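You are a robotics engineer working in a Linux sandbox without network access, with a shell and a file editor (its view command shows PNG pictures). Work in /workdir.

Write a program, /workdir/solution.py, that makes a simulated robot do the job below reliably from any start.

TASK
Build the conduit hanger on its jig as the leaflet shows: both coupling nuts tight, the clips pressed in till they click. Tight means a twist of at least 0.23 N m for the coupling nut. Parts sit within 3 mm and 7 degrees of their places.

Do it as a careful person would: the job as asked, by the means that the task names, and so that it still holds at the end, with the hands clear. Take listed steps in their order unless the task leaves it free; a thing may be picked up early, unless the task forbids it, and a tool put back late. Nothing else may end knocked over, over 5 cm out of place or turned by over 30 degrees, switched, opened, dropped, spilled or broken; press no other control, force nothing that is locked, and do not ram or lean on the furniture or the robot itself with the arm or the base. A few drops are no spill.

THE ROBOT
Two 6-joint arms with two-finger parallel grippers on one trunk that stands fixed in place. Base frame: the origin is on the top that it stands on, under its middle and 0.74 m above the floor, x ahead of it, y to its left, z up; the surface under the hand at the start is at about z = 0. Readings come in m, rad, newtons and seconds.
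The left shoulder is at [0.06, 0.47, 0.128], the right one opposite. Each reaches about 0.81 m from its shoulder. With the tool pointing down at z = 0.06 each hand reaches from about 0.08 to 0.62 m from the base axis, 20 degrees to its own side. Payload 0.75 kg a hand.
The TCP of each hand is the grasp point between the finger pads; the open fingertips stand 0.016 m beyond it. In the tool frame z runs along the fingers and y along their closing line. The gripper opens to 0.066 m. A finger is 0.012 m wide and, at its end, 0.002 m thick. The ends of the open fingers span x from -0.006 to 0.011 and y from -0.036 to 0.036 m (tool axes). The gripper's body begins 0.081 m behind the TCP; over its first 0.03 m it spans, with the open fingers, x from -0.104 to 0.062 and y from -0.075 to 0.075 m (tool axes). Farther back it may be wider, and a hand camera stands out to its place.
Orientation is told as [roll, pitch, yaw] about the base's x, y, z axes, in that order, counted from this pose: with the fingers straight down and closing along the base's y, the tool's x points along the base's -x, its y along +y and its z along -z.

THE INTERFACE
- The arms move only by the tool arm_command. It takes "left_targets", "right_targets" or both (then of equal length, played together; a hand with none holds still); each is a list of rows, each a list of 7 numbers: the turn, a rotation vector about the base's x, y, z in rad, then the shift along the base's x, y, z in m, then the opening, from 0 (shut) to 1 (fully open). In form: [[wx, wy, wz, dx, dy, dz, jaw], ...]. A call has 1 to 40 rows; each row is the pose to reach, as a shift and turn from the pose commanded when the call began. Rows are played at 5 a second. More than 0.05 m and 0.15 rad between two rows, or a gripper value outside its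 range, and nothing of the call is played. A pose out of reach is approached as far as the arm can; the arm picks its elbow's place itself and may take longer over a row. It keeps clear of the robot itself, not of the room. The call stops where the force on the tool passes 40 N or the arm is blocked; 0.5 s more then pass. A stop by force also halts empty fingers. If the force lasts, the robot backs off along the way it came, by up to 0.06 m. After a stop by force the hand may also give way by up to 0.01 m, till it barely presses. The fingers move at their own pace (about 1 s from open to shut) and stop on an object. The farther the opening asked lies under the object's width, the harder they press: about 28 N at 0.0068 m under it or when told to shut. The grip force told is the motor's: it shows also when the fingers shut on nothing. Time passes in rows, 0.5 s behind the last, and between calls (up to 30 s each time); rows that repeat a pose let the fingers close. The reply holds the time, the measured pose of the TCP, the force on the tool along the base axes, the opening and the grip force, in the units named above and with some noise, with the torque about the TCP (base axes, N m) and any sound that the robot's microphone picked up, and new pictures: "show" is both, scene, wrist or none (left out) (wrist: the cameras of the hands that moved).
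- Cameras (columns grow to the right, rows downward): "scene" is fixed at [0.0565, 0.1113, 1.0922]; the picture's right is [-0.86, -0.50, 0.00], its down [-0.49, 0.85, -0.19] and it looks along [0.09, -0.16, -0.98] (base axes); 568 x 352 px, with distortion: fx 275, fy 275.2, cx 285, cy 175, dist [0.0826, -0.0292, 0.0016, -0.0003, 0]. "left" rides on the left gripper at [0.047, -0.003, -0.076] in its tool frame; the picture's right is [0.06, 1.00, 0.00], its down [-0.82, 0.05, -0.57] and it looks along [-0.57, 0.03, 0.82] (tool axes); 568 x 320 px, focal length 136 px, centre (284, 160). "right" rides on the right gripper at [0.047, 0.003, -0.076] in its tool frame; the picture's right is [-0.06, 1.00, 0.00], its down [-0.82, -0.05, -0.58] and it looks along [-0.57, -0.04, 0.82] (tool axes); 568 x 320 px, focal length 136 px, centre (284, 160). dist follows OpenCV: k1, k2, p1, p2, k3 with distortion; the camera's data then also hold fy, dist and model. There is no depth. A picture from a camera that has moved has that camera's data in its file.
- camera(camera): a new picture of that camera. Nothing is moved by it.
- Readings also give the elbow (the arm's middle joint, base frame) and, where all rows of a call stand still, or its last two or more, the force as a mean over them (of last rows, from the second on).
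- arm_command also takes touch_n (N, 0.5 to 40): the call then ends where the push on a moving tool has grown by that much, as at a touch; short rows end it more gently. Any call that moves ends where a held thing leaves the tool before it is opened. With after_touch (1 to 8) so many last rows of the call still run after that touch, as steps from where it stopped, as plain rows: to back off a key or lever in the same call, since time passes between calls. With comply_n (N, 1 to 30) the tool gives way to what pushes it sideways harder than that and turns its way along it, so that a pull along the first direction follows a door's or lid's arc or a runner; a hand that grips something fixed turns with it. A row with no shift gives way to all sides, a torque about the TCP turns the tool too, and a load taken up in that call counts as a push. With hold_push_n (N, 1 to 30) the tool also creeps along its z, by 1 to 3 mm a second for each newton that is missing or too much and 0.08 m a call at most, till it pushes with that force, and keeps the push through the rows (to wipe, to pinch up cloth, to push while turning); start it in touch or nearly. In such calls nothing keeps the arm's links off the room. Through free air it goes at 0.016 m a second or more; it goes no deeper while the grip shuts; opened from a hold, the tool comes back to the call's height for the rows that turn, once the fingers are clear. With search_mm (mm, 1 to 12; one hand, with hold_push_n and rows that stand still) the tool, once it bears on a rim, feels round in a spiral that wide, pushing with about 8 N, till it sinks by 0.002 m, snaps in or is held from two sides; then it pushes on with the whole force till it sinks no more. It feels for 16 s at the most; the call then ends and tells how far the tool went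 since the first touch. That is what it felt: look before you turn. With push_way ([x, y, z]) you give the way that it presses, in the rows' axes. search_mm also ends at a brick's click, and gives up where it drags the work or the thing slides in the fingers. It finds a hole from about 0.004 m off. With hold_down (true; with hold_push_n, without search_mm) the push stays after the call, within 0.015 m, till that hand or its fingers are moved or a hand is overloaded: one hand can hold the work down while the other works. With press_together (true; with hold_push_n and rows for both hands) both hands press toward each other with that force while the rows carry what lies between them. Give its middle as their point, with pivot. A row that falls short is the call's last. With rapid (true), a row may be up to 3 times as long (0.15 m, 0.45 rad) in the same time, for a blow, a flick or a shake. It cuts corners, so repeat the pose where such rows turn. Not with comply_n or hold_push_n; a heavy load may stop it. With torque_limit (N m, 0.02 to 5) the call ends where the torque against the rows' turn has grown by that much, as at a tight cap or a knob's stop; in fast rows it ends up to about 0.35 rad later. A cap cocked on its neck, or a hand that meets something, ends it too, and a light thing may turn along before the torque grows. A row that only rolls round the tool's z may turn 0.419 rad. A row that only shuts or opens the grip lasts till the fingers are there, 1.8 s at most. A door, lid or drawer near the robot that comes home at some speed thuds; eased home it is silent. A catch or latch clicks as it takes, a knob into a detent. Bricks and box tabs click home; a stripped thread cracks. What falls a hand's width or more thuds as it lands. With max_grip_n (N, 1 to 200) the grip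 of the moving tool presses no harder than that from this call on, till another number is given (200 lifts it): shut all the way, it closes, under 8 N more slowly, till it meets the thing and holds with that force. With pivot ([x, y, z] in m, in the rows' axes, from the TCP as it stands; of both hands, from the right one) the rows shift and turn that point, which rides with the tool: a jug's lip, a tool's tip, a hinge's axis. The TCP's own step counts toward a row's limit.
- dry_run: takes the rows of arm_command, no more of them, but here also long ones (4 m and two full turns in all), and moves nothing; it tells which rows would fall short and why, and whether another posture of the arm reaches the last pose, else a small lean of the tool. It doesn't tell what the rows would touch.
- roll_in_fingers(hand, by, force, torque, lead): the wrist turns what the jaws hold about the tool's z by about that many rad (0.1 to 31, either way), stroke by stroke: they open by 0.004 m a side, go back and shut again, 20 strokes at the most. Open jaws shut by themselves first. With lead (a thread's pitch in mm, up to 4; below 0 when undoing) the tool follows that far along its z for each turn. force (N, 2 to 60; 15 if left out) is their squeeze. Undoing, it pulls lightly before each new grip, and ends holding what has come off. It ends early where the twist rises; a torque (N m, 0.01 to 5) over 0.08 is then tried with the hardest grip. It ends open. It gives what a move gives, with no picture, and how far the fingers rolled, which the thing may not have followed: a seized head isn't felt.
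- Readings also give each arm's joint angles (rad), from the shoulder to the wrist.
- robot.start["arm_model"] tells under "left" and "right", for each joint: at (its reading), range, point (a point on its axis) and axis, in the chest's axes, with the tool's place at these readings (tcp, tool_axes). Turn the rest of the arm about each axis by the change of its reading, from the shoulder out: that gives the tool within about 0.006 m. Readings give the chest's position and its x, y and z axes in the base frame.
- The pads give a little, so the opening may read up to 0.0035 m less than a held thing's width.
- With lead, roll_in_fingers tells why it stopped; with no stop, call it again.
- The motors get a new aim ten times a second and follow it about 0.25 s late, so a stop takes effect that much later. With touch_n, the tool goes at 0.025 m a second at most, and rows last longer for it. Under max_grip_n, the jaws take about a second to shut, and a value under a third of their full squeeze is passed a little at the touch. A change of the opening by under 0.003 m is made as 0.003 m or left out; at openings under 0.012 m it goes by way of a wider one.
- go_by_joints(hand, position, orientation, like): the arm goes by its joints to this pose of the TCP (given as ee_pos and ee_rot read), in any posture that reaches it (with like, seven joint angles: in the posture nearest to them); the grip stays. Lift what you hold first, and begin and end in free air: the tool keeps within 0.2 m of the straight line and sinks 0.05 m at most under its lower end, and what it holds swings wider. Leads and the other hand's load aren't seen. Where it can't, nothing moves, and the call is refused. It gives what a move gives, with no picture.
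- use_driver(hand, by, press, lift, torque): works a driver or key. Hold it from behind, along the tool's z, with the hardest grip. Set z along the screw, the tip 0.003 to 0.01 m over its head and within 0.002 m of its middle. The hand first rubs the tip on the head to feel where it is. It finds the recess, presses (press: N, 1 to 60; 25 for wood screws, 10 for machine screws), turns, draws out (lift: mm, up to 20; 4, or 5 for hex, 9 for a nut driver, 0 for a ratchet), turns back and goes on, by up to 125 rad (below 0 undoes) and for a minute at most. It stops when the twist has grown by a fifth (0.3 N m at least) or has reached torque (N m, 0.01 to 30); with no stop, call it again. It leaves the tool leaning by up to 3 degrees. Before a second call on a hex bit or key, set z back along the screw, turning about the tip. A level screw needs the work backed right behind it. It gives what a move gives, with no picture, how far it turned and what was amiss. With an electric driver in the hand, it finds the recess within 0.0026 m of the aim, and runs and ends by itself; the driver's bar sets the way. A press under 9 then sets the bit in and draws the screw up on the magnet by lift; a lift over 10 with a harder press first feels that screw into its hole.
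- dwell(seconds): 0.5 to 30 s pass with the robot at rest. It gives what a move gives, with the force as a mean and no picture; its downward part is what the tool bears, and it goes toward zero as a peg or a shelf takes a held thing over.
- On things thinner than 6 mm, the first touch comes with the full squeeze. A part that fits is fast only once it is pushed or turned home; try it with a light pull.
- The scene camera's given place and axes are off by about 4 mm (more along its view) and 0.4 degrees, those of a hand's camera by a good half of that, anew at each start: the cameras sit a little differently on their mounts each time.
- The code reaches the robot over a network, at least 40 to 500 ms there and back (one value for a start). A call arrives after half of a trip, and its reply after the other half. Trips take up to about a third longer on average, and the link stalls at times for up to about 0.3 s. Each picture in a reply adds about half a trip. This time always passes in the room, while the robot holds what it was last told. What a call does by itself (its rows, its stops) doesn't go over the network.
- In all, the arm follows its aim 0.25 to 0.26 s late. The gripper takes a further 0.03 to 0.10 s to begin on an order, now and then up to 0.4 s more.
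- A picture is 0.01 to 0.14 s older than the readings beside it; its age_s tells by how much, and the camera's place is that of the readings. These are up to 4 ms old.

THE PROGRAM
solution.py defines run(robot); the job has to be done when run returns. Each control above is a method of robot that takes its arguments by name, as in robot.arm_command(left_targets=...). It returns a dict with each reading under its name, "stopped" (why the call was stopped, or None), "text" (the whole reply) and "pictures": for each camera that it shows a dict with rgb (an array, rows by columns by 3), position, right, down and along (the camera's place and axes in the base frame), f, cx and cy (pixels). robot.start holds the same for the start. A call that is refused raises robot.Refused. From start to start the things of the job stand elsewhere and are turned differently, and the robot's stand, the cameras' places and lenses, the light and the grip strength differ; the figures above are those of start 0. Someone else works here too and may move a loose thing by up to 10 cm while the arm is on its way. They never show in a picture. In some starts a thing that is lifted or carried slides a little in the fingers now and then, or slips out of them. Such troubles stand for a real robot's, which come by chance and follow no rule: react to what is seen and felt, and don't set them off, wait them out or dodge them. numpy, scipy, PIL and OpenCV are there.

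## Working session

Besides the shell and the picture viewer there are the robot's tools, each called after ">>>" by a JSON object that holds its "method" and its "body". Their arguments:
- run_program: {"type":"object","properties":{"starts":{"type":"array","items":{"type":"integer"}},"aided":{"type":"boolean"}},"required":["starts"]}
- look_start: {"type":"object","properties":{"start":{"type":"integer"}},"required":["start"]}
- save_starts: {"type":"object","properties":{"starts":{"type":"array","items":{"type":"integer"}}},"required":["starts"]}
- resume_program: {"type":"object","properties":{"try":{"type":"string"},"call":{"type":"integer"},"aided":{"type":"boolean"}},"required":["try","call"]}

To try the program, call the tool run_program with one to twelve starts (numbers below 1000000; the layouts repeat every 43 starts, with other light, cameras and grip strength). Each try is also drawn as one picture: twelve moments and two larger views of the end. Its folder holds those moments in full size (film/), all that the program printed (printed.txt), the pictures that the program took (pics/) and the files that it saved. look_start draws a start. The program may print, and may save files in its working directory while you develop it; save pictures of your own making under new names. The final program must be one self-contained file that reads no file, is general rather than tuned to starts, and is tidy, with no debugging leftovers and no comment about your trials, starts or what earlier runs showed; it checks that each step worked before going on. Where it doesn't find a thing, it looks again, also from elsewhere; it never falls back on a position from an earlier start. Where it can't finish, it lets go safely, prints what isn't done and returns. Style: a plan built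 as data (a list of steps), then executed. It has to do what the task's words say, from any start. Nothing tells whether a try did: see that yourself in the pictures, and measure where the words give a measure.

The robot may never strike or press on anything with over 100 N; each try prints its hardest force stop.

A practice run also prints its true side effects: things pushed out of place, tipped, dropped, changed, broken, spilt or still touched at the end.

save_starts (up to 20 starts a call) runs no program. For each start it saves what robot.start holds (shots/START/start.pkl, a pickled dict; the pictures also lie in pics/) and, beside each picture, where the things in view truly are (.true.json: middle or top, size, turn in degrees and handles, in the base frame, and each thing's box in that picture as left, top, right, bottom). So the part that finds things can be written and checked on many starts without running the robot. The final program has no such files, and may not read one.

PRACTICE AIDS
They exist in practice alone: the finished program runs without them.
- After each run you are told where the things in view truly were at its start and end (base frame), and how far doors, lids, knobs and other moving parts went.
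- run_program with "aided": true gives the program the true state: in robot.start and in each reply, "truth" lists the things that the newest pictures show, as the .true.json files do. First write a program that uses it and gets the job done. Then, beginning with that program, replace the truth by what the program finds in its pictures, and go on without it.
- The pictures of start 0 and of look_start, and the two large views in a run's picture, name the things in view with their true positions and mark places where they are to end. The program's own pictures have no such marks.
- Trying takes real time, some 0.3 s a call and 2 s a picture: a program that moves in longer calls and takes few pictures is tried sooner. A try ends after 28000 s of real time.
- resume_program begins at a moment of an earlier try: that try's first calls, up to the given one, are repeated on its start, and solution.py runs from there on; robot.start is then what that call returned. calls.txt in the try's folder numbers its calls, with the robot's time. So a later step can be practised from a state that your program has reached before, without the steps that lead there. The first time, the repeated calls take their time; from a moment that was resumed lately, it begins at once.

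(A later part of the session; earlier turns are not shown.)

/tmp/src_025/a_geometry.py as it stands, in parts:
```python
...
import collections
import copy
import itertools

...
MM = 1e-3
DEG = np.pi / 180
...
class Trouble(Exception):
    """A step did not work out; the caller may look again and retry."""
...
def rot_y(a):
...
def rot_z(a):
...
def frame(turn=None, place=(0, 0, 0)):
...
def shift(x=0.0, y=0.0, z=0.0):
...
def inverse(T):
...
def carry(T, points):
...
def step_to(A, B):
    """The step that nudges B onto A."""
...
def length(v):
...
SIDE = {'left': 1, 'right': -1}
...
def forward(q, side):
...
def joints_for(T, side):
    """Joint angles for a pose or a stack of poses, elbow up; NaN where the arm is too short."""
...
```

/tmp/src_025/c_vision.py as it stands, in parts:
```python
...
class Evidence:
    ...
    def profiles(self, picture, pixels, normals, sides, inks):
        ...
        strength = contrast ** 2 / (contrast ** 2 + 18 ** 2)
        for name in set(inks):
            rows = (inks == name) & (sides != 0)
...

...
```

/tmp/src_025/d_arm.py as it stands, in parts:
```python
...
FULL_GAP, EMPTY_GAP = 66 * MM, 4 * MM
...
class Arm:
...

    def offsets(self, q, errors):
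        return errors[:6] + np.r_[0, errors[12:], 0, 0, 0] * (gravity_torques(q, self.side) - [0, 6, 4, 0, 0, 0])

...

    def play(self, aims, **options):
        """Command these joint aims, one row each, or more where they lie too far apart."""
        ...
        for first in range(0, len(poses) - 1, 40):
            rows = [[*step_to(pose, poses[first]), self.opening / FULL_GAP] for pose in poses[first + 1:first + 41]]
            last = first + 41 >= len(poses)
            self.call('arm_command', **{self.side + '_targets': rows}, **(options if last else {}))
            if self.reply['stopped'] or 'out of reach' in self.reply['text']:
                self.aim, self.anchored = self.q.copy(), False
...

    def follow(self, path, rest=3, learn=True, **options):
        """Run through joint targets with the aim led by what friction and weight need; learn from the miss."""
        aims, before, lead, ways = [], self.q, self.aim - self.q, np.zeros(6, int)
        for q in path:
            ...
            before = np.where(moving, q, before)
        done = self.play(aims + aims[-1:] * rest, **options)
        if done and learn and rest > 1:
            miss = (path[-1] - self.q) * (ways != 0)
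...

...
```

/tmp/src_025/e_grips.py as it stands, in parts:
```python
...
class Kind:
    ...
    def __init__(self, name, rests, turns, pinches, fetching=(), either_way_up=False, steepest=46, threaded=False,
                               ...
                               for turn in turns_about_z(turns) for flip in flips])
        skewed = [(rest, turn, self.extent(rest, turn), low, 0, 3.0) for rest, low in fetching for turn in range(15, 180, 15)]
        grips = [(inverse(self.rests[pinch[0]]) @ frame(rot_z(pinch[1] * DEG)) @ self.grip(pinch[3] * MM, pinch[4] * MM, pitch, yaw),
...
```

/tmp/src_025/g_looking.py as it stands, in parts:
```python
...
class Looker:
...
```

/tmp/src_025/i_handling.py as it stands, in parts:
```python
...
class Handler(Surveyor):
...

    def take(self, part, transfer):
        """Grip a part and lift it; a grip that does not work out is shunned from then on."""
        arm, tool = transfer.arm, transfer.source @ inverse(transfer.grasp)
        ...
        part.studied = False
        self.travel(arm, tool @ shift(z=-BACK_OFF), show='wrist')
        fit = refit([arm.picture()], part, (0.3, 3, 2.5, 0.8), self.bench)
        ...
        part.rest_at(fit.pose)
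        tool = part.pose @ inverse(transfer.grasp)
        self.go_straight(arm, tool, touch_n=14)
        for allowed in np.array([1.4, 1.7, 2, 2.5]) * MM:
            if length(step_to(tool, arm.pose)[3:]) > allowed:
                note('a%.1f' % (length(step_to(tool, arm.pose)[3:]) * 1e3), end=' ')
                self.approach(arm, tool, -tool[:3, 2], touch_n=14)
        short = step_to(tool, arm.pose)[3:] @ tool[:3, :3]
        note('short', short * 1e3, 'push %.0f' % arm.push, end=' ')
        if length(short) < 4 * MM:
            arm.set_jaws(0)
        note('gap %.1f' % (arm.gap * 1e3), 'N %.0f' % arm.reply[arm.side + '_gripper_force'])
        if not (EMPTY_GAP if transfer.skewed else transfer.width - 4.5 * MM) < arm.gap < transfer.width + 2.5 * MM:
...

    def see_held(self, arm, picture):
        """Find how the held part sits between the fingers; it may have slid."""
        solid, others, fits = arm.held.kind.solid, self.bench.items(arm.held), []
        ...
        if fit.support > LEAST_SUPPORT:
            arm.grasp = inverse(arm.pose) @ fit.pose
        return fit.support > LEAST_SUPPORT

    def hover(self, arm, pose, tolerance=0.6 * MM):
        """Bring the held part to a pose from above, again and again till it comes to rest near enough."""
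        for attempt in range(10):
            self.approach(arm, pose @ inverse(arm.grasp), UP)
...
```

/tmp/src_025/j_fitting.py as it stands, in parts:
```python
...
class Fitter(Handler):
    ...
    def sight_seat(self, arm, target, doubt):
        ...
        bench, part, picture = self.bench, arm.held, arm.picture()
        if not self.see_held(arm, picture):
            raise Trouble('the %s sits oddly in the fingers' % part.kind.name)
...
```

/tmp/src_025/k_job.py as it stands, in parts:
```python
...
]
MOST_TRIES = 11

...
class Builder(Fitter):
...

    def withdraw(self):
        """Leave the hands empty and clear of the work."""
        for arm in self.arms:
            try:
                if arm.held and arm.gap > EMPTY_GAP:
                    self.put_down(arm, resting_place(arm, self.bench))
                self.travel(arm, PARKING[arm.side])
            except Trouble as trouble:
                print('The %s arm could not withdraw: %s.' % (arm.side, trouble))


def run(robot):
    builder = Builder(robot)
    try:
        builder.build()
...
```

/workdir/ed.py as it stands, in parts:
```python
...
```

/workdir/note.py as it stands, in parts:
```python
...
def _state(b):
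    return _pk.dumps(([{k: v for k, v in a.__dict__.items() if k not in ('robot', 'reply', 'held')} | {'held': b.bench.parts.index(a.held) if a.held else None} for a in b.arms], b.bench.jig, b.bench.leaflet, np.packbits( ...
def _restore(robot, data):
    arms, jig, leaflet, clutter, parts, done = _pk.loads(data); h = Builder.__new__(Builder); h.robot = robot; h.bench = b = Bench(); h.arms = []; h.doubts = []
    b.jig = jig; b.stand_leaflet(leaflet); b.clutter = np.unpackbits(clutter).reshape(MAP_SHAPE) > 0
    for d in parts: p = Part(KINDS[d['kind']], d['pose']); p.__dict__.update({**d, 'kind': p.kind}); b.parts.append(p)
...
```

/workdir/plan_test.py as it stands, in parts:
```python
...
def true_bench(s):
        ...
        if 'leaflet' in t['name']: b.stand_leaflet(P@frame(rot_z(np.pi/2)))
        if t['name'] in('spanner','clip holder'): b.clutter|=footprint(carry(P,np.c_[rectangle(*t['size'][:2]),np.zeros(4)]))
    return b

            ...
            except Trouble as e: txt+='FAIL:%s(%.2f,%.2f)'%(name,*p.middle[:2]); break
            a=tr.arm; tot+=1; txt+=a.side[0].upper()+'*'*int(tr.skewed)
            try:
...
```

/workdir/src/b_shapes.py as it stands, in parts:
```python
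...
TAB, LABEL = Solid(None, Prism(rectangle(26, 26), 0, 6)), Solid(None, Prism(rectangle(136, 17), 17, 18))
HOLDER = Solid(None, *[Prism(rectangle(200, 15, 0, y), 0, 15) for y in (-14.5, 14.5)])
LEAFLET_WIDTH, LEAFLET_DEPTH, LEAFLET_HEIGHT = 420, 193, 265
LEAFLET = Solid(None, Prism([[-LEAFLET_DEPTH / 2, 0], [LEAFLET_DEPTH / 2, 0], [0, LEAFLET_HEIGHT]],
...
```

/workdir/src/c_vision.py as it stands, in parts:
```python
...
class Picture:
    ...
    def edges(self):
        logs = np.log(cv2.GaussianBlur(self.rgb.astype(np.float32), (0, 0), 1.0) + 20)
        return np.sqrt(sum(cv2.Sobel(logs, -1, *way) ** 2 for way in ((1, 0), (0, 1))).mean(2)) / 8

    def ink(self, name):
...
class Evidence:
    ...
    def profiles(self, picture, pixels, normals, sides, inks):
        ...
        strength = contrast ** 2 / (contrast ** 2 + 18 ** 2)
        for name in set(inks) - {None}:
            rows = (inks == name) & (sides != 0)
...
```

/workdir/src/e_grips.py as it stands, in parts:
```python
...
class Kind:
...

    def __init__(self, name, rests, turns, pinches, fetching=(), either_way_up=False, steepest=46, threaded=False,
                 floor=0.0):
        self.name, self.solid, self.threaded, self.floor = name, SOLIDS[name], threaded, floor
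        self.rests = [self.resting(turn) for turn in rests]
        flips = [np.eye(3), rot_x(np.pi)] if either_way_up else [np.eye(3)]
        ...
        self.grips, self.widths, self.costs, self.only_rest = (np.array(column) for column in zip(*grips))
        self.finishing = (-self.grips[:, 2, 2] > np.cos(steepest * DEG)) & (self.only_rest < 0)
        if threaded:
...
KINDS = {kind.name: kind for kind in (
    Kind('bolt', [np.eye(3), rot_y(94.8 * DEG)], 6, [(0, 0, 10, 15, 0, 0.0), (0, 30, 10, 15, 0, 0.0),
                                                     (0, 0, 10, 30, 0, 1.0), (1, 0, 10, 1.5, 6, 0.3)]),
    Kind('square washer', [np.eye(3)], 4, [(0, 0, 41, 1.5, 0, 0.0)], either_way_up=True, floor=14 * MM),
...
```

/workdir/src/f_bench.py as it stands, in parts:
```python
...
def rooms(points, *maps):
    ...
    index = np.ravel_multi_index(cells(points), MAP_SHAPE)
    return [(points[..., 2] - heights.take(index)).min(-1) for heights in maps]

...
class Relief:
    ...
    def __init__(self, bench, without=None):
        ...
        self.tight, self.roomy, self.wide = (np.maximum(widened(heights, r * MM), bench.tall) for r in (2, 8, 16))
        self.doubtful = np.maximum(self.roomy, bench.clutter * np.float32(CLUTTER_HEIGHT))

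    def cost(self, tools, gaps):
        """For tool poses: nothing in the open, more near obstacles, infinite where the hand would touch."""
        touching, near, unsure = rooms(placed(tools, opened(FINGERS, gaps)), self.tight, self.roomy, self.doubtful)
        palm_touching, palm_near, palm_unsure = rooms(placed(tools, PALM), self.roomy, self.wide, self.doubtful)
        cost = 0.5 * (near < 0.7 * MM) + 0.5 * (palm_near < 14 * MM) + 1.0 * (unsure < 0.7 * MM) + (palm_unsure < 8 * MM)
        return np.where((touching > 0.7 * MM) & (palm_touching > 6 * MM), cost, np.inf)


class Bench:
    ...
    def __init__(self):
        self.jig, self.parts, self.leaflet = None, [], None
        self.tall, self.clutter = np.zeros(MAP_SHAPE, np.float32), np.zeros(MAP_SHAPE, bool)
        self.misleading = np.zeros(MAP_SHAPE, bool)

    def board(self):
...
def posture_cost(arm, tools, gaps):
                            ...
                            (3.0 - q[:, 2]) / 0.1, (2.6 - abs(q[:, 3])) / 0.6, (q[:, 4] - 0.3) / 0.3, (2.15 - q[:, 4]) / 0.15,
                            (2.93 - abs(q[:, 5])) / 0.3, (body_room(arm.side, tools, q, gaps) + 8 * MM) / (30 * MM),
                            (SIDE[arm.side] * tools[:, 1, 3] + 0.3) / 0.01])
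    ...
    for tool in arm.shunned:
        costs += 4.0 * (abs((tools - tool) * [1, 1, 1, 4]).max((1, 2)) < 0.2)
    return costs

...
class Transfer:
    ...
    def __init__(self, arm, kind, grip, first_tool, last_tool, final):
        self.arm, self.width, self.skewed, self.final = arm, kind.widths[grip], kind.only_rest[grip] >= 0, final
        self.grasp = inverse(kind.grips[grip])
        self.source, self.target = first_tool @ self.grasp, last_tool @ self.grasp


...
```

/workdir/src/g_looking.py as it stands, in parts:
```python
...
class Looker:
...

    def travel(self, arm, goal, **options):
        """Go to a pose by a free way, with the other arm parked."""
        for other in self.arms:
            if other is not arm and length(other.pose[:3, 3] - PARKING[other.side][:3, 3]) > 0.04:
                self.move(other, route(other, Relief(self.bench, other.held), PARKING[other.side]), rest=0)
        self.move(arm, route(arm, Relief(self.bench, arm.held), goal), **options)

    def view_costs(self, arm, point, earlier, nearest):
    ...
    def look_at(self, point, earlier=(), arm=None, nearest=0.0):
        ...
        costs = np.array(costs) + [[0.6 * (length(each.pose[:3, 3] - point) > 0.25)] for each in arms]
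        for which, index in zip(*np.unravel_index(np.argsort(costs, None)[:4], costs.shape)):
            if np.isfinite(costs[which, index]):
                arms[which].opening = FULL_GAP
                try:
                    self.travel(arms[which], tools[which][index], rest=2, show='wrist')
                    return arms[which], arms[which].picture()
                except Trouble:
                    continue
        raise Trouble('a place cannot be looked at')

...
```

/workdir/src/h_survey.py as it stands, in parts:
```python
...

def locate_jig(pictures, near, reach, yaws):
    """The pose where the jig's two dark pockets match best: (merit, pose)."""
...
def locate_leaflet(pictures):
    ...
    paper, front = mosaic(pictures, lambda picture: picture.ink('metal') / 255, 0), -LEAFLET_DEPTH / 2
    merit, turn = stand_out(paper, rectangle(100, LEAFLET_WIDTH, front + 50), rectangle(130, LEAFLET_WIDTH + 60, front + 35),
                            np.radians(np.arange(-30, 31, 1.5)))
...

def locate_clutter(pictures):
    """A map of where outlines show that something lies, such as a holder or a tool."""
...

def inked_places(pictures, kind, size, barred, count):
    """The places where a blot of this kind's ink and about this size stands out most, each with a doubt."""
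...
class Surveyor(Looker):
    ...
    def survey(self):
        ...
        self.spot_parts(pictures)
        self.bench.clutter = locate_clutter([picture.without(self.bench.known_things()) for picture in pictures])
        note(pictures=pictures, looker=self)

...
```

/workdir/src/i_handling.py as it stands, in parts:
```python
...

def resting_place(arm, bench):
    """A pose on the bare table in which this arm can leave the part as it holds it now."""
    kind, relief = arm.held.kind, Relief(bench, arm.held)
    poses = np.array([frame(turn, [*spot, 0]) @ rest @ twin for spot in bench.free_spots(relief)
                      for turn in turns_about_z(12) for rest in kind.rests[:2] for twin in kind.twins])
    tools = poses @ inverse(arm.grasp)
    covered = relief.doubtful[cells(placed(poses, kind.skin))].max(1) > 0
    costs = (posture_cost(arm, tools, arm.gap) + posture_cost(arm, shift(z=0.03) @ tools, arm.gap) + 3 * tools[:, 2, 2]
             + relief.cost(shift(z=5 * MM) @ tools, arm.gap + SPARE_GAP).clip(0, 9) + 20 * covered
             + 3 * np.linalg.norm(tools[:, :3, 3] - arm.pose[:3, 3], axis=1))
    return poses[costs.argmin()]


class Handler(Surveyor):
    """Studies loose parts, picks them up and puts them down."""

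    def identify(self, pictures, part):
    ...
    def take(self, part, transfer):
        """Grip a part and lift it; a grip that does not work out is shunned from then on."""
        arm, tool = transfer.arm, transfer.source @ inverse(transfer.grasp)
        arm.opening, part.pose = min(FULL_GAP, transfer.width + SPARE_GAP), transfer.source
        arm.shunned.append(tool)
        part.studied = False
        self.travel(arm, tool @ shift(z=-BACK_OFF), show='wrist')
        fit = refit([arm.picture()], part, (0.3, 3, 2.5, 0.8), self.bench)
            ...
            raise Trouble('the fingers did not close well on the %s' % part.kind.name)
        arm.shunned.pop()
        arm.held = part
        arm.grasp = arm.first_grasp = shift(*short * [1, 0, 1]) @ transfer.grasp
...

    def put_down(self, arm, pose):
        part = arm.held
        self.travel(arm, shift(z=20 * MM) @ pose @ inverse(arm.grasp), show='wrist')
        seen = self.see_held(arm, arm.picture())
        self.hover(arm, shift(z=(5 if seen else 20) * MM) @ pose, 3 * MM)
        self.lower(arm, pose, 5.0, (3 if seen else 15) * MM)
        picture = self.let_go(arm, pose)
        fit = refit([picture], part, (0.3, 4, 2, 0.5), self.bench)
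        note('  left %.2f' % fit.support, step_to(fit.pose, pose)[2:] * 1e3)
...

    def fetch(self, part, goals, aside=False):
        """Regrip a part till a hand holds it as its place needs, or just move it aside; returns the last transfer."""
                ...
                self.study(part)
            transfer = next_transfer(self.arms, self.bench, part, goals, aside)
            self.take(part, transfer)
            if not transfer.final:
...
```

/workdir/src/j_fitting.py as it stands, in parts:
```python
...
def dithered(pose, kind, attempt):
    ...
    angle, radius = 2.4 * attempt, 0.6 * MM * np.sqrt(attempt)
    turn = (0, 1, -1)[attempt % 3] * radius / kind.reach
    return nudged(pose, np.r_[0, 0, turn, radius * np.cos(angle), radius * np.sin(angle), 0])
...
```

```bash
cd /workdir && python - <<'E'
from ed import *
sub('src/c_vision.py',"for name in set(inks) - {None}:","for name in set(inks):")
sub('src/b_shapes.py',"HOLDER = Solid(None, *[Prism(rectangle(200, 15, 0, y), 0, 15) for y in (-14.5, 14.5)])\n","")
# arm: rows, aims, dry run
sub('src/d_arm.py',"""    def play(self, aims, **options):""","""    def rows(self, poses, start):
        return {self.side + '_targets': [[*step_to(pose, start), self.opening / FULL_GAP] for pose in poses]}

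    def play(self, aims, **options):""")
sub('src/d_arm.py',"""            rows = [[*step_to(pose, poses[first]), self.opening / FULL_GAP] for pose in poses[first + 1:first + 41]]
            last = first + 41 >= len(poses)
            self.call('arm_command', **{self.side + '_targets': rows}, **(options if last else {}))
""","""            last = first + 41 >= len(poses)
            self.call('arm_command', **self.rows(poses[first + 1:first + 41], poses[first]), **(options if last else {}))
""")
sub('src/d_arm.py','''    def follow(self, path, rest=3, learn=True, **options):
        """Run through joint targets with the aim led by what friction and weight need; learn from the miss."""
''','''    def aims(self, path):
        """Aims that lead joint targets by what friction and weight need, and the way that each joint moves last."""
''')
sub('src/d_arm.py','''        done = self.play(aims + aims[-1:] * rest, **options)
''','''        return aims, ways

    def reaches(self, path):
        """Whether the robot, asked beforehand, would follow joint targets without stopping short of its own body."""
        poses = [forward(aim, self.side) for aim in self.aims(path)[0][::-(len(path) // 40 + 1)][::-1]]
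        try:
            return 'body' not in self.robot.dry_run(**self.rows(poses, forward(self.aim, self.side)))['text']
        except self.robot.Refused:
            return True

    def follow(self, path, rest=3, learn=True, **options):
        """Run through joint targets, and learn from the miss."""
        aims, ways = self.aims(path)
        done = self.play(aims + aims[-1:] * rest, **options)
''')
# kinds: yaw doubt
sub('src/e_grips.py',"""either_way_up=False, steepest=46, threaded=False,
                 floor=0.0):
        self.name, self.solid, self.threaded, self.floor = name, SOLIDS[name], threaded, floor
""","""either_way_up=False, threaded=False, floor=0.0,
                 yaw_doubt=0.2 * DEG):
        self.name, self.solid, self.threaded, self.floor, self.yaw_doubt = name, SOLIDS[name], threaded, floor, yaw_doubt
""")
sub('src/e_grips.py',"np.cos(steepest * DEG)","np.cos(46 * DEG)")
sub('src/e_grips.py',"""    Kind('bolt', [np.eye(3), rot_y(94.8 * DEG)], 6, [(0, 0, 10, 15, 0, 0.0), (0, 30, 10, 15, 0, 0.0),
                                                     (0, 0, 10, 30, 0, 1.0), (1, 0, 10, 1.5, 6, 0.3)]),""",
"""    Kind('bolt', [np.eye(3), rot_y(94.8 * DEG)], 6,
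         [(0, 0, 10, 15, 0, 0.0), (0, 30, 10, 15, 0, 0.0), (0, 0, 10, 30, 0, 1.0), (1, 0, 10, 1.5, 6, 0.3)], yaw_doubt=3.5 * DEG),""")
sub('src/j_fitting.py',"turn = (0, 1, -1)[attempt % 3] * radius / kind.reach","turn = (0, 1, -1)[attempt % 3] * kind.yaw_doubt * np.sqrt(attempt)")
# holder
sub('src/f_bench.py',"""        self.doubtful = np.maximum(self.roomy, bench.clutter * np.float32(CLUTTER_HEIGHT))
""","""        self.doubtful = np.maximum(self.roomy, bench.clutter * np.float32(CLUTTER_HEIGHT))
        self.holder = bench.holder * np.float32(CLUTTER_HEIGHT)
""")
sub('src/f_bench.py',"""        touching, near, unsure = rooms(placed(tools, opened(FINGERS, gaps)), self.tight, self.roomy, self.doubtful)
        palm_touching, palm_near, palm_unsure = rooms(placed(tools, PALM), self.roomy, self.wide, self.doubtful)
        cost = 0.5 * (near < 0.7 * MM) + 0.5 * (palm_near < 14 * MM) + 1.0 * (unsure < 0.7 * MM) + (palm_unsure < 8 * MM)
        return np.where((touching > 0.7 * MM) & (palm_touching > 6 * MM), cost, np.inf)
""","""        fingers = rooms(placed(tools, opened(FINGERS, gaps)), self.tight, self.roomy, self.doubtful, self.holder) < 0.7 * MM
        palm = rooms(placed(tools, PALM), self.roomy, self.wide, self.doubtful) < np.array([[6], [14], [8]]) * MM
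        return np.where(fingers[0] | palm[0], np.inf, [0.5, 1, 8] @ fingers[1:] + [0.5, 3] @ palm[1:])
""")
sub('src/f_bench.py',"return [(points[..., 2] - heights.take(index)).min(-1) for heights in maps]","return np.array([(points[..., 2] - heights.take(index)).min(-1) for heights in maps])")
sub('src/f_bench.py',"""        self.tall, self.clutter = np.zeros(MAP_SHAPE, np.float32), np.zeros(MAP_SHAPE, bool)
        self.misleading = np.zeros(MAP_SHAPE, bool)
""","""        self.tall = np.zeros(MAP_SHAPE, np.float32)
        self.clutter, self.holder, self.misleading = np.zeros((3, *MAP_SHAPE), bool)
""")
sub('src/f_bench.py',"(body_room(arm.side, tools, q, gaps) + 8 * MM) / (30 * MM)","(body_room(arm.side, tools, q, gaps) + 10 * MM) / (40 * MM)")
sub('src/f_bench.py',"""        costs += 4.0 * (abs((tools - tool) * [1, 1, 1, 4]).max((1, 2)) < 0.2)
""","""        near = np.linalg.norm(tools[:, :3, 3] - tool[:3, 3], axis=1) < 0.04
        same_line, same_turn = abs(tools[:, :3, 1] @ tool[:3, 1]) > np.cos(12 * DEG), abs(tools - tool).max((1, 2)) < 0.2
        costs += near * (1.5 * same_line + 4 * same_turn)
""")
sub('src/f_bench.py',"""        self.grasp = inverse(kind.grips[grip])
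        self.source, self.target = first_tool @ self.grasp, last_tool @ self.grasp
""","""        self.grasp, self.tool, self.opening = inverse(kind.grips[grip]), first_tool, min(FULL_GAP, self.width + SPARE_GAP)
        self.source, self.target = first_tool @ self.grasp, last_tool @ self.grasp
""")
between('src/h_survey.py',"def locate_clutter","def inked_places",'''def locate_holder(pictures):
    """A map of where the clip holder lies, from its two light rails."""
    light = mosaic(pictures, lambda picture: picture.tints()[2].clip(-0.3, 0.2), CLUTTER_HEIGHT)
    rails = np.vstack([rectangle(200, 13, 0, -14.5)[[3, 0, 1, 2, 3]], rectangle(200, 13, 0, 14.5)[[0, 1, 2, 3, 0]]])
    merit, pose = best_place(*stand_out(light, rails, rectangle(212, 56), np.radians(np.arange(0, 180, 1.5))), [0.32, 0], [0.3, 0.55])
    note('holder %.2f' % merit, pose[:2, 3] * 1e3)
    return footprint(carry(pose, np.c_[rectangle(203, 47) * MM, np.zeros(4)])) & (merit > 0.15)


def locate_clutter(pictures):
    """A map of where outlines show that something lies, such as a holder or a tool."""
    edges = mosaic(pictures, Picture.edges, 10 * MM)
    busy = (edges > 0.02 + 2 * np.median(edges[abs(PLACES - [0.3, 0]).max(2) < 0.3])).astype(np.uint8)
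    busy = cv2.morphologyEx(busy, cv2.MORPH_OPEN, np.ones((2, 2), np.uint8))
    return widened(1 - widened(busy, 14 * MM), 16 * MM) == 0


''')
sub('src/c_vision.py',"""        return np.sqrt(sum(cv2.Sobel(logs, -1, *way) ** 2 for way in ((1, 0), (0, 1))).mean(2)) / 8
""","""        slopes = np.sqrt(sum(cv2.Sobel(logs, -1, *way) ** 2 for way in ((1, 0), (0, 1))).mean(2)) / 8
        return slopes * ndimage.minimum_filter(self.free, 5)
""")
sub('src/h_survey.py','''def locate_jig(''','''def best_place(merit, turn, middle, half):
    """The best of stand_out's results within a box: (merit, pose)."""
    best = np.unravel_index(np.where((abs(PLACES - middle) < half).all(2), merit, -1).argmax(), MAP_SHAPE)
    return merit[best], frame(rot_z(turn[best]), [*PLACES[best], 0])


def locate_jig(''')
between('src/h_survey.py',"    merit, turn = stand_out(paper","def locate_holder",'''    inner, outer = rectangle(100, LEAFLET_WIDTH, front + 50), rectangle(130, LEAFLET_WIDTH + 60, front + 35)
    merit, pose = best_place(*stand_out(paper, inner, outer, np.radians(np.arange(-30, 31, 1.5))), [0.65, 0], [0.2, 0.35])
    note('leaflet %.2f' % merit, pose[:2, 3] * 1e3)
    if merit < 0.15:
        raise Trouble('the leaflet was not found')
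    return pose


''')
sub('src/h_survey.py',"""        self.bench.clutter = locate_clutter([picture.without(self.bench.known_things()) for picture in pictures])
""","""        views = [picture.without(self.bench.known_things() + self.bench.board()) for picture in pictures]
        self.bench.holder = locate_holder(views)
        self.bench.clutter = locate_clutter(views) | self.bench.holder
""")
# looking
sub('src/g_looking.py','''    def travel(self, arm, goal, **options):
        """Go to a pose by a free way, with the other arm parked."""
        for other in self.arms:
            if other is not arm and length(other.pose[:3, 3] - PARKING[other.side][:3, 3]) > 0.04:
                self.move(other, route(other, Relief(self.bench, other.held), PARKING[other.side]), rest=0)
        self.move(arm, route(arm, Relief(self.bench, arm.held), goal), **options)
''','''    def way_to(self, arm, goal):
        """Park the other arm, and find a free way to a pose."""
        for other in self.arms:
            if other is not arm and length(other.pose[:3, 3] - PARKING[other.side][:3, 3]) > 0.04:
                self.move(other, route(other, Relief(self.bench, other.held), PARKING[other.side]), rest=0)
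        return route(arm, Relief(self.bench, arm.held), goal)

    def travel(self, arm, goal, **options):
        self.move(arm, self.way_to(arm, goal), **options)

    def can_go(self, arm, first, *onward):
        """Whether the arm can travel to a pose and go on straight to others; near its body the robot is asked."""
        try:
            path = self.way_to(arm, first)
            for start, goal in zip((first, *onward), onward):
                path += arm.line(goal, start)
        except Trouble:
            return False
        tools = np.array([forward(q, arm.side) for q in path])
        return body_room(arm.side, tools, np.array(path), arm.opening).min() > 30 * MM or arm.reaches(path)
''')
sub('src/g_looking.py',"""        for which, index in zip(*np.unravel_index(np.argsort(costs, None)[:4], costs.shape)):
            if np.isfinite(costs[which, index]):
                arms[which].opening = FULL_GAP
                try:
                    self.travel(arms[which], tools[which][index], rest=2, show='wrist')
                    return arms[which], arms[which].picture()
                except Trouble:
                    continue
""","""        for which, index in zip(*np.unravel_index(np.argsort(costs, None)[:12], costs.shape)):
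            arms[which].opening = FULL_GAP
            if np.isfinite(costs[which, index]) and self.can_go(arms[which], tools[which][index]):
                self.travel(arms[which], tools[which][index], rest=2, show='wrist')
                return arms[which], arms[which].picture()
""")
# handling
between('src/i_handling.py',"def resting_place","class Handler",'''def resting_place(arm, bench):
    """A pose on the bare table in which this arm can leave the part as it holds it now; askew only if need be."""
    kind, relief = arm.held.kind, Relief(bench, arm.held)
    tools = np.array([frame(turn, [*spot, 0]) @ rest @ twin @ inverse(arm.grasp) for spot in bench.free_spots(relief)
                      for turn in turns_about_z(12) for rest in kind.rests[:2] for twin in kind.twins])
    tools, leans = tools[tools[:, 2, 2] < 0.1], np.radians([0, 15, -15, 30, -30, 45, -45])
    tools, leans = np.vstack([tools @ frame(rot_y(lean)) for lean in leans]), np.repeat(leans, len(tools))
    tools[:, 2, 3] -= placed(tools @ arm.grasp, kind.solid.corners)[..., 2].min(1)
    covered = relief.doubtful[cells(placed(tools @ arm.grasp, kind.skin))].max(1) > 0
    costs = (posture_cost(arm, tools, arm.gap) + posture_cost(arm, shift(z=0.03) @ tools, arm.gap) + 3 * tools[:, 2, 2]
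             + relief.cost(shift(z=4 * MM) @ tools, arm.gap + SPARE_GAP).clip(0, 60) + 20 * covered + 15 * abs(leans)
             + 3 * np.linalg.norm(tools[:, :3, 3] - arm.pose[:3, 3], axis=1))
    return tools[costs.argmin()] @ arm.grasp


''')
sub('src/i_handling.py',"""        arm, tool = transfer.arm, transfer.source @ inverse(transfer.grasp)
        arm.opening, part.pose = min(FULL_GAP, transfer.width + SPARE_GAP), transfer.source
        arm.shunned.append(tool)
        part.studied = False
""","""        arm, tool = transfer.arm, transfer.tool
        arm.opening, part.pose, part.studied = transfer.opening, transfer.source, False
        arm.shunned.append(tool)
""")
sub('src/i_handling.py','''    def put_down(self, arm, pose):
        part = arm.held
        self.travel(''','''    def put_down(self, arm, pose):
        """Set the held part on the table; a pose of the hand that does not work out is shunned from then on."""
        part = arm.held
        arm.shunned.append(pose @ inverse(arm.grasp))
        self.travel(''')
sub('src/i_handling.py','''        picture = self.let_go(arm, pose)
        fit = refit([picture], part, (0.3, 4''','''        arm.shunned.pop()
        fit = refit([self.let_go(arm, pose)], part, (0.3, 4''')
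sub('src/i_handling.py',"(0.3, 4, 2, 0.5), self.bench)","(0.3, 4, 2, 0.5), self.bench)")
sub('src/i_handling.py','''    def fetch(self, part, goals, aside=False):''','''    def plan_transfer(self, part, goals, aside):
        """The best next pick and place among those whose grip the arm can really get to."""
        for _ in range(12):
            transfer = next_transfer(self.arms, self.bench, part, goals, aside)
            arm, tool = transfer.arm, transfer.tool
            arm.opening = transfer.opening
            if self.can_go(arm, tool @ shift(z=-BACK_OFF), tool, shift(z=20 * MM) @ tool):
                return transfer
            note('(no reach)', end=' ')
            arm.shunned.append(tool)
        raise Trouble('no hand gets to the %s' % part.kind.name)

    def fetch(self, part, goals, aside=False):''')
sub('src/i_handling.py',"            transfer = next_transfer(self.arms, self.bench, part, goals, aside)\n            self.take(","            transfer = self.plan_transfer(part, goals, aside)\n            self.take(")
E
grep -n "def put_down" -A18 src/i_handling.py
```

```text
163:    def put_down(self, arm, pose):
164-        """Set the held part on the table; a pose of the hand that does not work out is shunned from then on."""
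165-        part = arm.held
166-        arm.shunned.append(pose @ inverse(arm.grasp))
167-        self.travel(arm, shift(z=20 * MM) @ pose @ inverse(arm.grasp), show='wrist')
168-        seen = self.see_held(arm, arm.picture())
169-        self.hover(arm, shift(z=(5 if seen else 20) * MM) @ pose, 3 * MM)
170-        self.lower(arm, pose, 5.0, (3 if seen else 15) * MM)
171-        arm.shunned.pop()
172-        fit = refit([self.let_go(arm, pose)], part, (0.3, 4, 2, 0.5), self.bench)
173-        note('  left %.2f' % fit.support, step_to(fit.pose, pose)[2:] * 1e3)
174-        part.studied = fit.support > 0.3
175-        part.rest_at(fit.pose if part.studied else pose)
176-        note(tell=part)
177-
178-    def plan_transfer(self, part, goals, aside):
179-        """The best next pick and place among those whose grip the arm can really get to."""
180-        for _ in range(12):
181-            transfer = next_transfer(self.arms, self.bench, part, goals, aside)
```

```bash
cd /workdir && python - <<'E'
from ed import *
sub('src/g_looking.py','''    def travel(self, arm, goal, **options):
        self.move(arm, self.way_to(arm, goal), **options)
''','''    def travel(self, arm, goal, **options):
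        with arm.trying(goal):
            self.move(arm, self.way_to(arm, goal), **options)
''')
sub('src/d_arm.py','''    def offsets(self''','''    @contextlib.contextmanager
    def trying(self, tool):
        """If what is done with the tool at this pose ends in trouble, the pose is shunned from then on."""
        try:
            yield
        except Trouble:
            self.shunned.append(tool)
            raise

    def offsets(self''')
sub('src/a_geometry.py',"import copy\n","import contextlib\nimport copy\n")
sub('src/i_handling.py','''        """Grip a part and lift it; a grip that does not work out is shunned from then on."""''','''        """Grip a part and lift it."""''')
sub('src/i_handling.py',"""        arm.shunned.append(tool)
        self.travel(arm, tool @ shift(z=-BACK_OFF), show""","""        self.travel(arm, tool @ shift(z=-BACK_OFF), show""")
between('src/i_handling.py',"        tool = part.pose @ inverse(transfer.grasp)\n","    def see_held",'''        tool = part.pose @ inverse(transfer.grasp)
        with arm.trying(tool):
            short = self.close_at(arm, tool)
            if not (EMPTY_GAP if transfer.skewed else transfer.width - 4.5 * MM) < arm.gap < transfer.width + 2.5 * MM:
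                self.back_off(arm, transfer.width)
                raise Trouble('the fingers did not close well on the %s' % part.kind.name)
        arm.held = part
        arm.grasp = arm.first_grasp = shift(*short * [1, 0, 1]) @ transfer.grasp
        self.go_straight(arm, shift(z=max(20 * MM, self.headroom(part, part.pose) + 5 * MM)) @ arm.pose, rest=1)

''')
sub('src/i_handling.py','''    def take(self, part, transfer):''','''    def close_at(self, arm, tool):
        """Move the open fingers in to a pose and, if they get there, shut them; returns their miss in tool axes."""
        self.go_straight(arm, tool, touch_n=14)
        for allowed in np.array([1.4, 1.7, 2, 2.5]) * MM:
            if length(step_to(tool, arm.pose)[3:]) > allowed:
                note('a%.1f' % (length(step_to(tool, arm.pose)[3:]) * 1e3), end=' ')
                self.approach(arm, tool, -tool[:3, 2], touch_n=14)
        short = step_to(tool, arm.pose)[3:] @ tool[:3, :3]
        note('short', short * 1e3, 'push %.0f' % arm.push, end=' ')
        if length(short) < 4 * MM:
            arm.set_jaws(0)
        note('gap %.1f' % (arm.gap * 1e3), 'N %.0f' % arm.reply[arm.side + '_gripper_force'])
        return short

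    def take(self, part, transfer):''')
between('src/i_handling.py','''        """Set the held part on the table; a pose''',"        fit = refit([self.let_go",'''        part = arm.held
        self.travel(arm, shift(z=20 * MM) @ pose @ inverse(arm.grasp), show='wrist')
        seen = self.see_held(arm, arm.picture(), pose)
        with arm.trying(pose @ inverse(arm.grasp)):
            self.hover(arm, shift(z=(5 if seen else 20) * MM) @ pose, 3 * MM)
            self.lower(arm, pose, 5.0, (3 if seen else 15) * MM)
''')
sub('src/i_handling.py','''    def see_held(self, arm, picture):
        """Find how the held part sits between the fingers; it may have slid."""''','''    def see_held(self, arm, picture, goal):
        """Find how the held part sits between the fingers; it may have slid or turned so that a goal is barred."""''')
sub('src/i_handling.py','''            arm.grasp = inverse(arm.pose) @ fit.pose
        return''','''            arm.grasp = inverse(arm.pose) @ fit.pose
        tools = shift(z=4 * MM) @ [goal @ inverse(arm.grasp)]
        if length(step_to(arm.grasp, arm.first_grasp)[:3]) > 6 * DEG and np.isinf(
                posture_cost(arm, tools, arm.gap) + Relief(self.bench, arm.held).cost(tools, arm.gap)).any():
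            raise Trouble('the %s has turned in the fingers' % arm.held.kind.name)
        return''')
sub('src/j_fitting.py',"self.see_held(arm, picture):","self.see_held(arm, picture, target):")
sub('src/k_job.py',"MOST_TRIES = 11","MOST_TRIES = 17")
between('src/k_job.py',"    def withdraw","def run(",'''    def withdraw(self):
        """Leave the hands empty and clear of the work."""
        for arm in self.arms:
            for _ in range(4):
                try:
                    if arm.held and arm.gap > EMPTY_GAP:
                        self.put_down(arm, resting_place(arm, self.bench))
                    self.travel(arm, PARKING[arm.side])
                    break
                except Trouble as trouble:
                    print('Trouble withdrawing the %s arm: %s.' % (arm.side, trouble))


''')
sub('note.py',"np.packbits(b.bench.clutter), [","np.packbits([b.bench.clutter, b.bench.holder]), [")
sub('note.py',"b.clutter = np.unpackbits(clutter).reshape(MAP_SHAPE) > 0","cl = np.unpackbits(clutter).reshape(-1, *MAP_SHAPE) > 0; b.clutter = cl[0]; b.holder = cl[1] if len(cl) > 1 else b.holder")
sub('plan_test.py',"        if t['name'] in('spanner','clip holder'): b.clutter|=footprint(carry(P,np.c_[rectangle(*t['size'][:2]),np.zeros(4)]))","""        if t['name'] in('spanner','clip holder'): b.clutter|=footprint(carry(P,np.c_[rectangle(*t['size'][:2]),np.zeros(4)]))
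        if t['name']=='clip holder': b.holder|=footprint(carry(P,np.c_[rectangle(.203,.047),np.zeros(4)]))""")
sub('plan_test.py',"txt+=a.side[0].upper()+'*'*int(tr.skewed)","txt+=a.side[0].upper()+'*'*int(tr.skewed); rc=Relief(b,p).cost(tr.tool[None],tr.opening)[0]; txt+='(%.0f)'%rc if rc>=3 else ''; q=joints_for(tr.tool[None],a.side); br=body_room(a.side,tr.tool[None],q,tr.opening)[0]*1e3; txt+='<%.0f>'%br if br<10 else ''")
E
python mk.py && (timeout 560 python plan_test.py "range(0,22)" > /tmp/p1.txt 2>&1 & timeout 560 python plan_test.py "range(22,43)" > /tmp/p2.txt 2>&1; wait; cat /tmp/p1.txt /tmp/p2.txt)
```

```text
2186 lines
0 L L L L L L L LLL RR RL RL RR RL 10s
1 L L L L L L L RL RR RL RL RR RL 7s
2 L L L L L L L RLL R<0>R RL RL RR RR 9s
3 L L L L R L L RL RR RL RR RR RR 8s
4 L L L L L L L LL RR RL RR R<5>R RR 8s
5 L R L LR R L R R*<-0>LL R*RR R*L L R*RR RR 10s
6 R R L L R L L RL RRR RR RR R*<7>LR RR 10s
7 L L L L L L L LL RR L LL R<-0>LR RR 7s
8 L L L L L L L LLL RR RL RL RR RLL 8s
9 L L<5> L L L L L RLL RR RL RL RLL RR 9s
10 L LR L R R L LR RL RR RR RR RRR RR 9s
11 R L L L L L L L*LL RR RL RL RR RR 11s
12 R R L L R L L RRL R<-9>R RL R RR R<-5>R 8s
13 L R L L R L L RL RR RR RL RR RRR 10s
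14 L L L L L L L LL LLR RL LL RLR RRR 10s
15 L L L L RR L L RLL R<-8>R RL RL RL RRR 9s
16 L L L L L L L R*LL RRR RL R<-0>LL RR RR 9s
17 L L L L L L*<4>L L RLL R<-3>R RL L RR RL 8s
18 L L L LR L L LR LLL FAIL:coupling nut(0.07,-0.13) RL FAIL:large clip(0.08,-0.05) FAIL:large clip(0.12,-0.14) RR 6s
19 L L L L L L<2> L RL RR RL RL RL R*RR 9s
20 L L L L L L L RL RL L*L RL RRL RR 9s
21 L<9> L L L L L L RL RR LL RL RRR RRR 9s
445
22 L L L L R L<4> L RLL RR RR RR RRR RR 10s
23 L ? L L R L L<0> R<10>LL ? RL RR RR RRR 9s
24 L L L L L L LL LLL RR RL RL RL RL 9s
25 L L L L L L L RLL RR RR L RR RR 8s
26 L L L L R L L RLL RRR RLL RR RR RR 10s
27 L L L L L L L LLL RR RL RL RL RR 8s
28 L L L L L L L LLL RR RL RR R*LL R<-3>LL 10s
29 L L L L L L L RLL RRR L RR R<-1>L RR 8s
30 L L L L L L L RLL RR RL RL RL RR 9s
31 L L L L R R L LL RR RL RR RR RR 8s
32 L L L L L L L LLL RLR RL L*L RL RL 11s
33 L L L L L L L FAIL:coupling nut(0.09,-0.04) R<-1>R RL R*RL RLL R*RR 10s
34 L L L L L L L RLL RR RL RL RR RR 7s
35 L R L L R L L LL RR RRR RR RR RLR 10s
36 L R L L R L L RL RLR R<9> RL R*LR RR 9s
37 L L L L L L L RL RR LL RL RL RRR 10s
38 L L L L L L L RRL R*RR RRL RR RR RR 11s
39 L ? L L L L L RLL RR RL RR RL RL 9s
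40 L L L L L L L RL RR L*L RLR RRR ? 8s
41 L L L L R L L RRL RR RL R RRR RR 9s
42 L L L L L L L FAIL:coupling nut(0.34,0.05) RR RL RL RRL RRL 8s
423
```

```bash
cd /workdir && cat > t58.py <<'E'
from plan_test import *
J=pickle.load(open('jigs.pkl','rb'))
for s in eval(sys.argv[1]):
    b=true_bench(s); b.jig=frame(rot_z(J[s][2]*DEG),[*J[s][:2],0]); arms=[FakeArm(x) for x in SIDE]
    B=Builder.__new__(Builder); B.bench=b; B.arms=arms; out=[]
    for part in b.parts:
        last = max(index for index, step in enumerate(PLAN) if step.part == part.kind.name)
        hanger = [Part(KINDS[step.part], B.goal(step)) for step in PLAN[:last]]
        a,c=B.grip_cost(part,b.parts),B.grip_cost(part,hanger)
        if max(a,c)>4: out.append('%s %s jig%s %.1f %.1f'%(part.kind.name,(part.middle[:2]*1e3).round(),(carry(inverse(b.jig),part.middle)[:2]*1e3).round(),a,c))
    if out: print(s,'; '.join(out),flush=True)
E
(python t58.py "range(0,22)" > /tmp/p1.txt 2>&1 & python t58.py "range(22,43)" > /tmp/p2.txt 2>&1; wait; cat /tmp/p1.txt /tmp/p2.txt)
```

```text
5 coupling nut [ 38. -79.] jig[  31. -140.] 1.9 4.5
18 large clip [ 122. -144.] jig[184. -44.] 1.7 inf; large clip [ 84. -51.] jig[ 91. -82.] 1.7 inf
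19 small clip [107.  26.] jig[  78. -131.] 0.2 4.3
33 coupling nut [ 87. -43.] jig[ 87. -91.] 0.7 inf
42 coupling nut [336.  52.] jig[108.  50.] inf inf
```

```bash
cd /workdir && cat > t59.py <<'E'
from plan_test import *
J=pickle.load(open('jigs.pkl','rb')); s=42
print(J[s]); 
for t in truth(s): 
    if 'nut' in t['name'] or 'strut' in t['name']: print(t)
d=load(s); print(d.keys() if hasattr(d,'keys') else type(d))
E
python t59.py | cut -c1-300; ls shots/42/pics; python - <<'E'
import cv2,numpy as np
a=[cv2.imread('/workdir/shots/42/pics/000_%s.png'%c) for c in('scene','left','right')]
s=cv2.resize(a[0][80:260,200:440],None,fx=3.55,fy=3.55,interpolation=cv2.INTER_CUBIC)[:639]
cv2.imwrite('/workdir/v/a.png',np.hstack([s,np.vstack(a[1:])[:639]]))
E
```

```text
(np.float64(0.2859999999999996), np.float64(0.1599999999999996), np.float64(-90.0))
{'name': 'slotted strut', 'centre': [0.43, 0.147, 0.011], 'size': [0.3, 0.041, 0.021], 'yaw': -73.0, 'tilt': 0, 'foot_top_z': [0.0, 0.021], 'box': [484, 47, 568, 101]}
{'name': 'coupling nut', 'centre': [0.269, -0.105, 0.009], 'size': [0.017, 0.02, 0.03], 'yaw': 128.0, 'tilt': 90, 'foot_top_z': [0.0, 0.017]}
{'name': 'coupling nut', 'centre': [0.336, 0.052, 0.009], 'size': [0.017, 0.02, 0.03], 'yaw': 3.0, 'tilt': 90, 'foot_top_z': [0.0, 0.017]}
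dict_keys(['stopped', 'text', 'time_s', 'left_ee_pos', 'left_ee_rot', 'left_wrist_force', 'left_wrist_torque', 'left_finger_gap', 'left_gripper_force', 'left_joint angles', 'left_elbow', 'right_ee_pos', 'right_ee_rot', 'right_wrist_force', 'right_wrist_torque', 'right_finger_gap', 'right_gripper_for
000_left.json
000_left.png
000_left.true.json
000_right.json
000_right.png
000_right.true.json
000_scene.json
000_scene.png
000_scene.true.json
```

View /workdir/v/a.png

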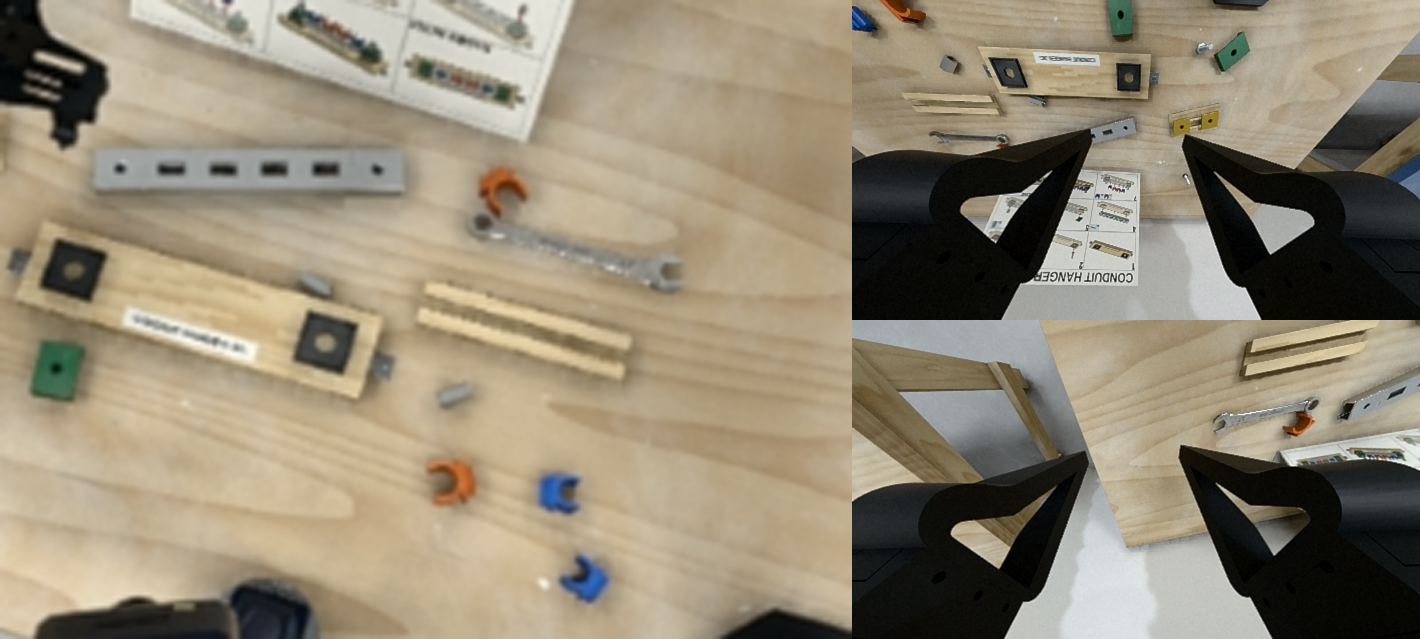

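```bash
cd /workdir && cat > t60.py <<'E'
from plan_test import *
arms=[FakeArm(x) for x in SIDE]
for name,ri in [('coupling nut',1),('large clip',1),('small clip',1),('saddle washer',0),('bolt',1)]:
  for side in (1,-1):
    k=KINDS[name]; out=[]
    for yaw in range(0,180,15):
        b=Bench(); b.jig=at(.286,.1,0,-90); P=frame(rot_z(yaw*DEG))@k.rests[ri]
        reach=(carry(P,k.solid.corners)[:,0]*-side).max()
        p=Part(k,shift(.286+side*(.0415+reach+.0005),0.02,0)@P); b.parts=[p]
        c=first_grips(arms,p,Relief(b,p)).costs.min(); out.append('%.1f'%c)
    print(name,side,' '.join(out),flush=True)
E
python t60.py; python - <<'E'
from ed import *
sub('src/e_grips.py',"skewed = [(rest, turn, self.extent(rest, turn), low, 0, 3.0) for rest, low in fetching for turn in range(15, 180, 15)]",
"""skewed = [(rest, turn, self.extent(rest, turn), low, offset, 3.0 + 0.6 * abs(offset))
                  for rest, low in fetching for turn in range(15, 180, 15) for offset in (0, -5, 5)]""")
E
echo; time python t60.py
```

```text
coupling nut 1 1.5 1.5 1.5 1.5 3.0 3.0 3.0 3.0 3.0 1.5 1.5 3.0
coupling nut -1 1.5 3.0 1.5 1.5 3.0 3.0 3.2 3.0 3.0 1.5 1.5 3.0
large clip 1 0.0 0.0 0.0 1.5 1.5 1.5 1.5 1.5 1.5 1.5 1.5 1.5
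large clip -1 1.8 1.5 1.5 1.5 1.5 1.5 1.5 1.5 1.5 1.5 0.2 0.0
small clip 1 0.0 0.0 0.2 1.5 1.5 3.0 3.0 1.5 1.5 1.5 1.5 1.5
small clip -1 1.8 1.5 1.5 1.5 1.5 1.5 3.0 3.0 1.5 1.5 0.2 0.0
saddle washer 1 0.0 1.5 0.3 0.4 0.1 0.1 0.1 0.1 0.1 0.4 0.4 1.5
saddle washer -1 0.0 1.5 1.5 1.6 0.1 0.1 0.1 0.1 0.1 1.6 1.5 1.5
bolt 1 0.1 0.1 0.1 0.1 1.6 inf inf inf inf inf inf 1.6
bolt -1 0.1 1.6 inf inf inf inf inf inf 1.7 0.2 0.1 0.1

coupling nut 1 1.5 1.5 1.5 1.5 3.0 3.0 3.0 3.0 3.0 1.5 1.5 3.0
coupling nut -1 1.5 3.0 1.5 1.5 3.0 3.0 3.2 3.0 3.0 1.5 1.5 3.0
large clip 1 0.0 0.0 0.0 1.5 1.5 1.5 1.5 1.5 1.5 1.5 1.5 1.5
large clip -1 1.8 1.5 1.5 1.5 1.5 1.5 1.5 1.5 1.5 1.5 0.2 0.0
small clip 1 0.0 0.0 0.2 1.5 1.5 3.0 3.0 1.5 1.5 1.5 1.5 1.5
small clip -1 1.8 1.5 1.5 1.5 1.5 1.5 3.0 3.0 1.5 1.5 0.2 0.0
saddle washer 1 0.0 1.5 0.3 0.4 0.1 0.1 0.1 0.1 0.1 0.4 0.4 1.5
saddle washer -1 0.0 1.5 1.5 1.6 0.1 0.1 0.1 0.1 0.1 1.6 1.5 1.5
bolt 1 0.1 0.1 0.1 0.1 1.6 inf inf inf inf inf inf 1.6
bolt -1 0.1 1.6 inf inf inf inf inf inf 1.7 0.2 0.1 0.1
real	0m7.088s
user	0m6.819s
sys	0m0.268s
```

```bash
cd /workdir && python - <<'E'
from ed import *
sub('src/e_grips.py',"(1, 0, 10, 1.5, 6, 0.3)], yaw_doubt=3.5 * DEG),","(1, 0, 10, 1.5, 6, 0.3)], [(1, 1.5)],\n         yaw_doubt=3.5 * DEG),")
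sub('t60.py',"reach+.0005","reach-.003")
E
python t60.py; sed -i 's/for offset in (0, -5, 5)/for offset in (0,)/' src/e_grips.py; echo; python t60.py;  sed -i 's/for offset in (0,)/for offset in (0, -5, 5)/' src/e_grips.py; time python t58.py "[42]"; time python plan_test.py "[42,5]"
```

```text
coupling nut 1 1.5 3.0 3.0 3.0 3.0 4.5 inf 4.5 3.0 3.0 3.0 3.0
coupling nut -1 1.5 3.0 3.0 3.0 3.0 4.5 inf 4.5 3.0 3.0 3.0 3.0
large clip 1 0.0 0.0 0.4 1.5 1.5 1.5 3.0 1.5 1.5 1.5 1.5 1.5
large clip -1 1.9 1.5 1.5 1.5 1.5 1.5 3.0 1.5 1.5 1.5 0.4 0.0
small clip 1 0.0 0.0 0.7 1.5 3.0 3.0 3.0 3.0 3.0 1.5 1.5 3.0
small clip -1 inf 3.0 1.5 1.5 3.0 3.0 3.0 3.0 3.0 1.5 1.5 0.0
saddle washer 1 1.5 1.5 1.8 0.4 0.3 0.1 0.1 0.1 0.3 0.4 1.9 1.5
saddle washer -1 1.5 1.5 4.0 1.8 0.3 0.1 0.1 0.1 0.3 1.8 inf 1.5
bolt 1 0.1 0.1 0.1 0.6 2.0 3.0 inf 4.5 3.0 3.0 1.5 1.5
bolt -1 1.6 1.5 1.5 3.0 3.0 4.5 inf 3.0 3.0 1.5 0.1 0.1

coupling nut 1 1.5 3.0 3.0 3.0 3.0 inf inf inf 3.0 3.0 3.0 3.0
coupling nut -1 1.5 3.0 3.0 3.0 3.0 inf inf inf 3.0 3.0 3.0 3.0
large clip 1 0.0 0.0 0.4 1.5 1.5 1.5 3.0 1.5 1.5 1.5 1.5 1.5
large clip -1 1.9 1.5 1.5 1.5 1.5 1.5 3.0 1.5 1.5 1.5 0.4 0.0
small clip 1 0.0 0.0 0.7 1.5 3.0 3.0 3.0 3.0 3.0 1.5 1.5 3.0
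small clip -1 inf 3.0 1.5 1.5 3.0 3.0 3.0 3.0 3.0 1.5 1.5 0.0
saddle washer 1 1.5 1.5 1.8 0.4 0.3 0.1 0.1 0.1 0.3 0.4 1.9 1.5
saddle washer -1 1.5 1.5 4.0 1.8 0.3 0.1 0.1 0.1 0.3 1.8 inf 1.5
bolt 1 0.1 0.1 0.1 0.6 2.0 3.0 inf inf 3.0 3.0 1.5 1.5
bolt -1 1.6 1.5 1.5 3.0 3.0 inf inf 3.0 3.0 1.5 0.1 0.1
42 coupling nut [336.  52.] jig[108.  50.] 4.5 4.5
42 L L L L L L L L*LL RR RL RL RRL RRL 9s
5 L R L LR R L R R*<-0>LL R*RR R*L L R*RR RR 10s
44
real	0m2.713s
user	0m2.589s
sys	0m0.124s

real	0m19.474s
user	0m19.070s
sys	0m0.400s
```

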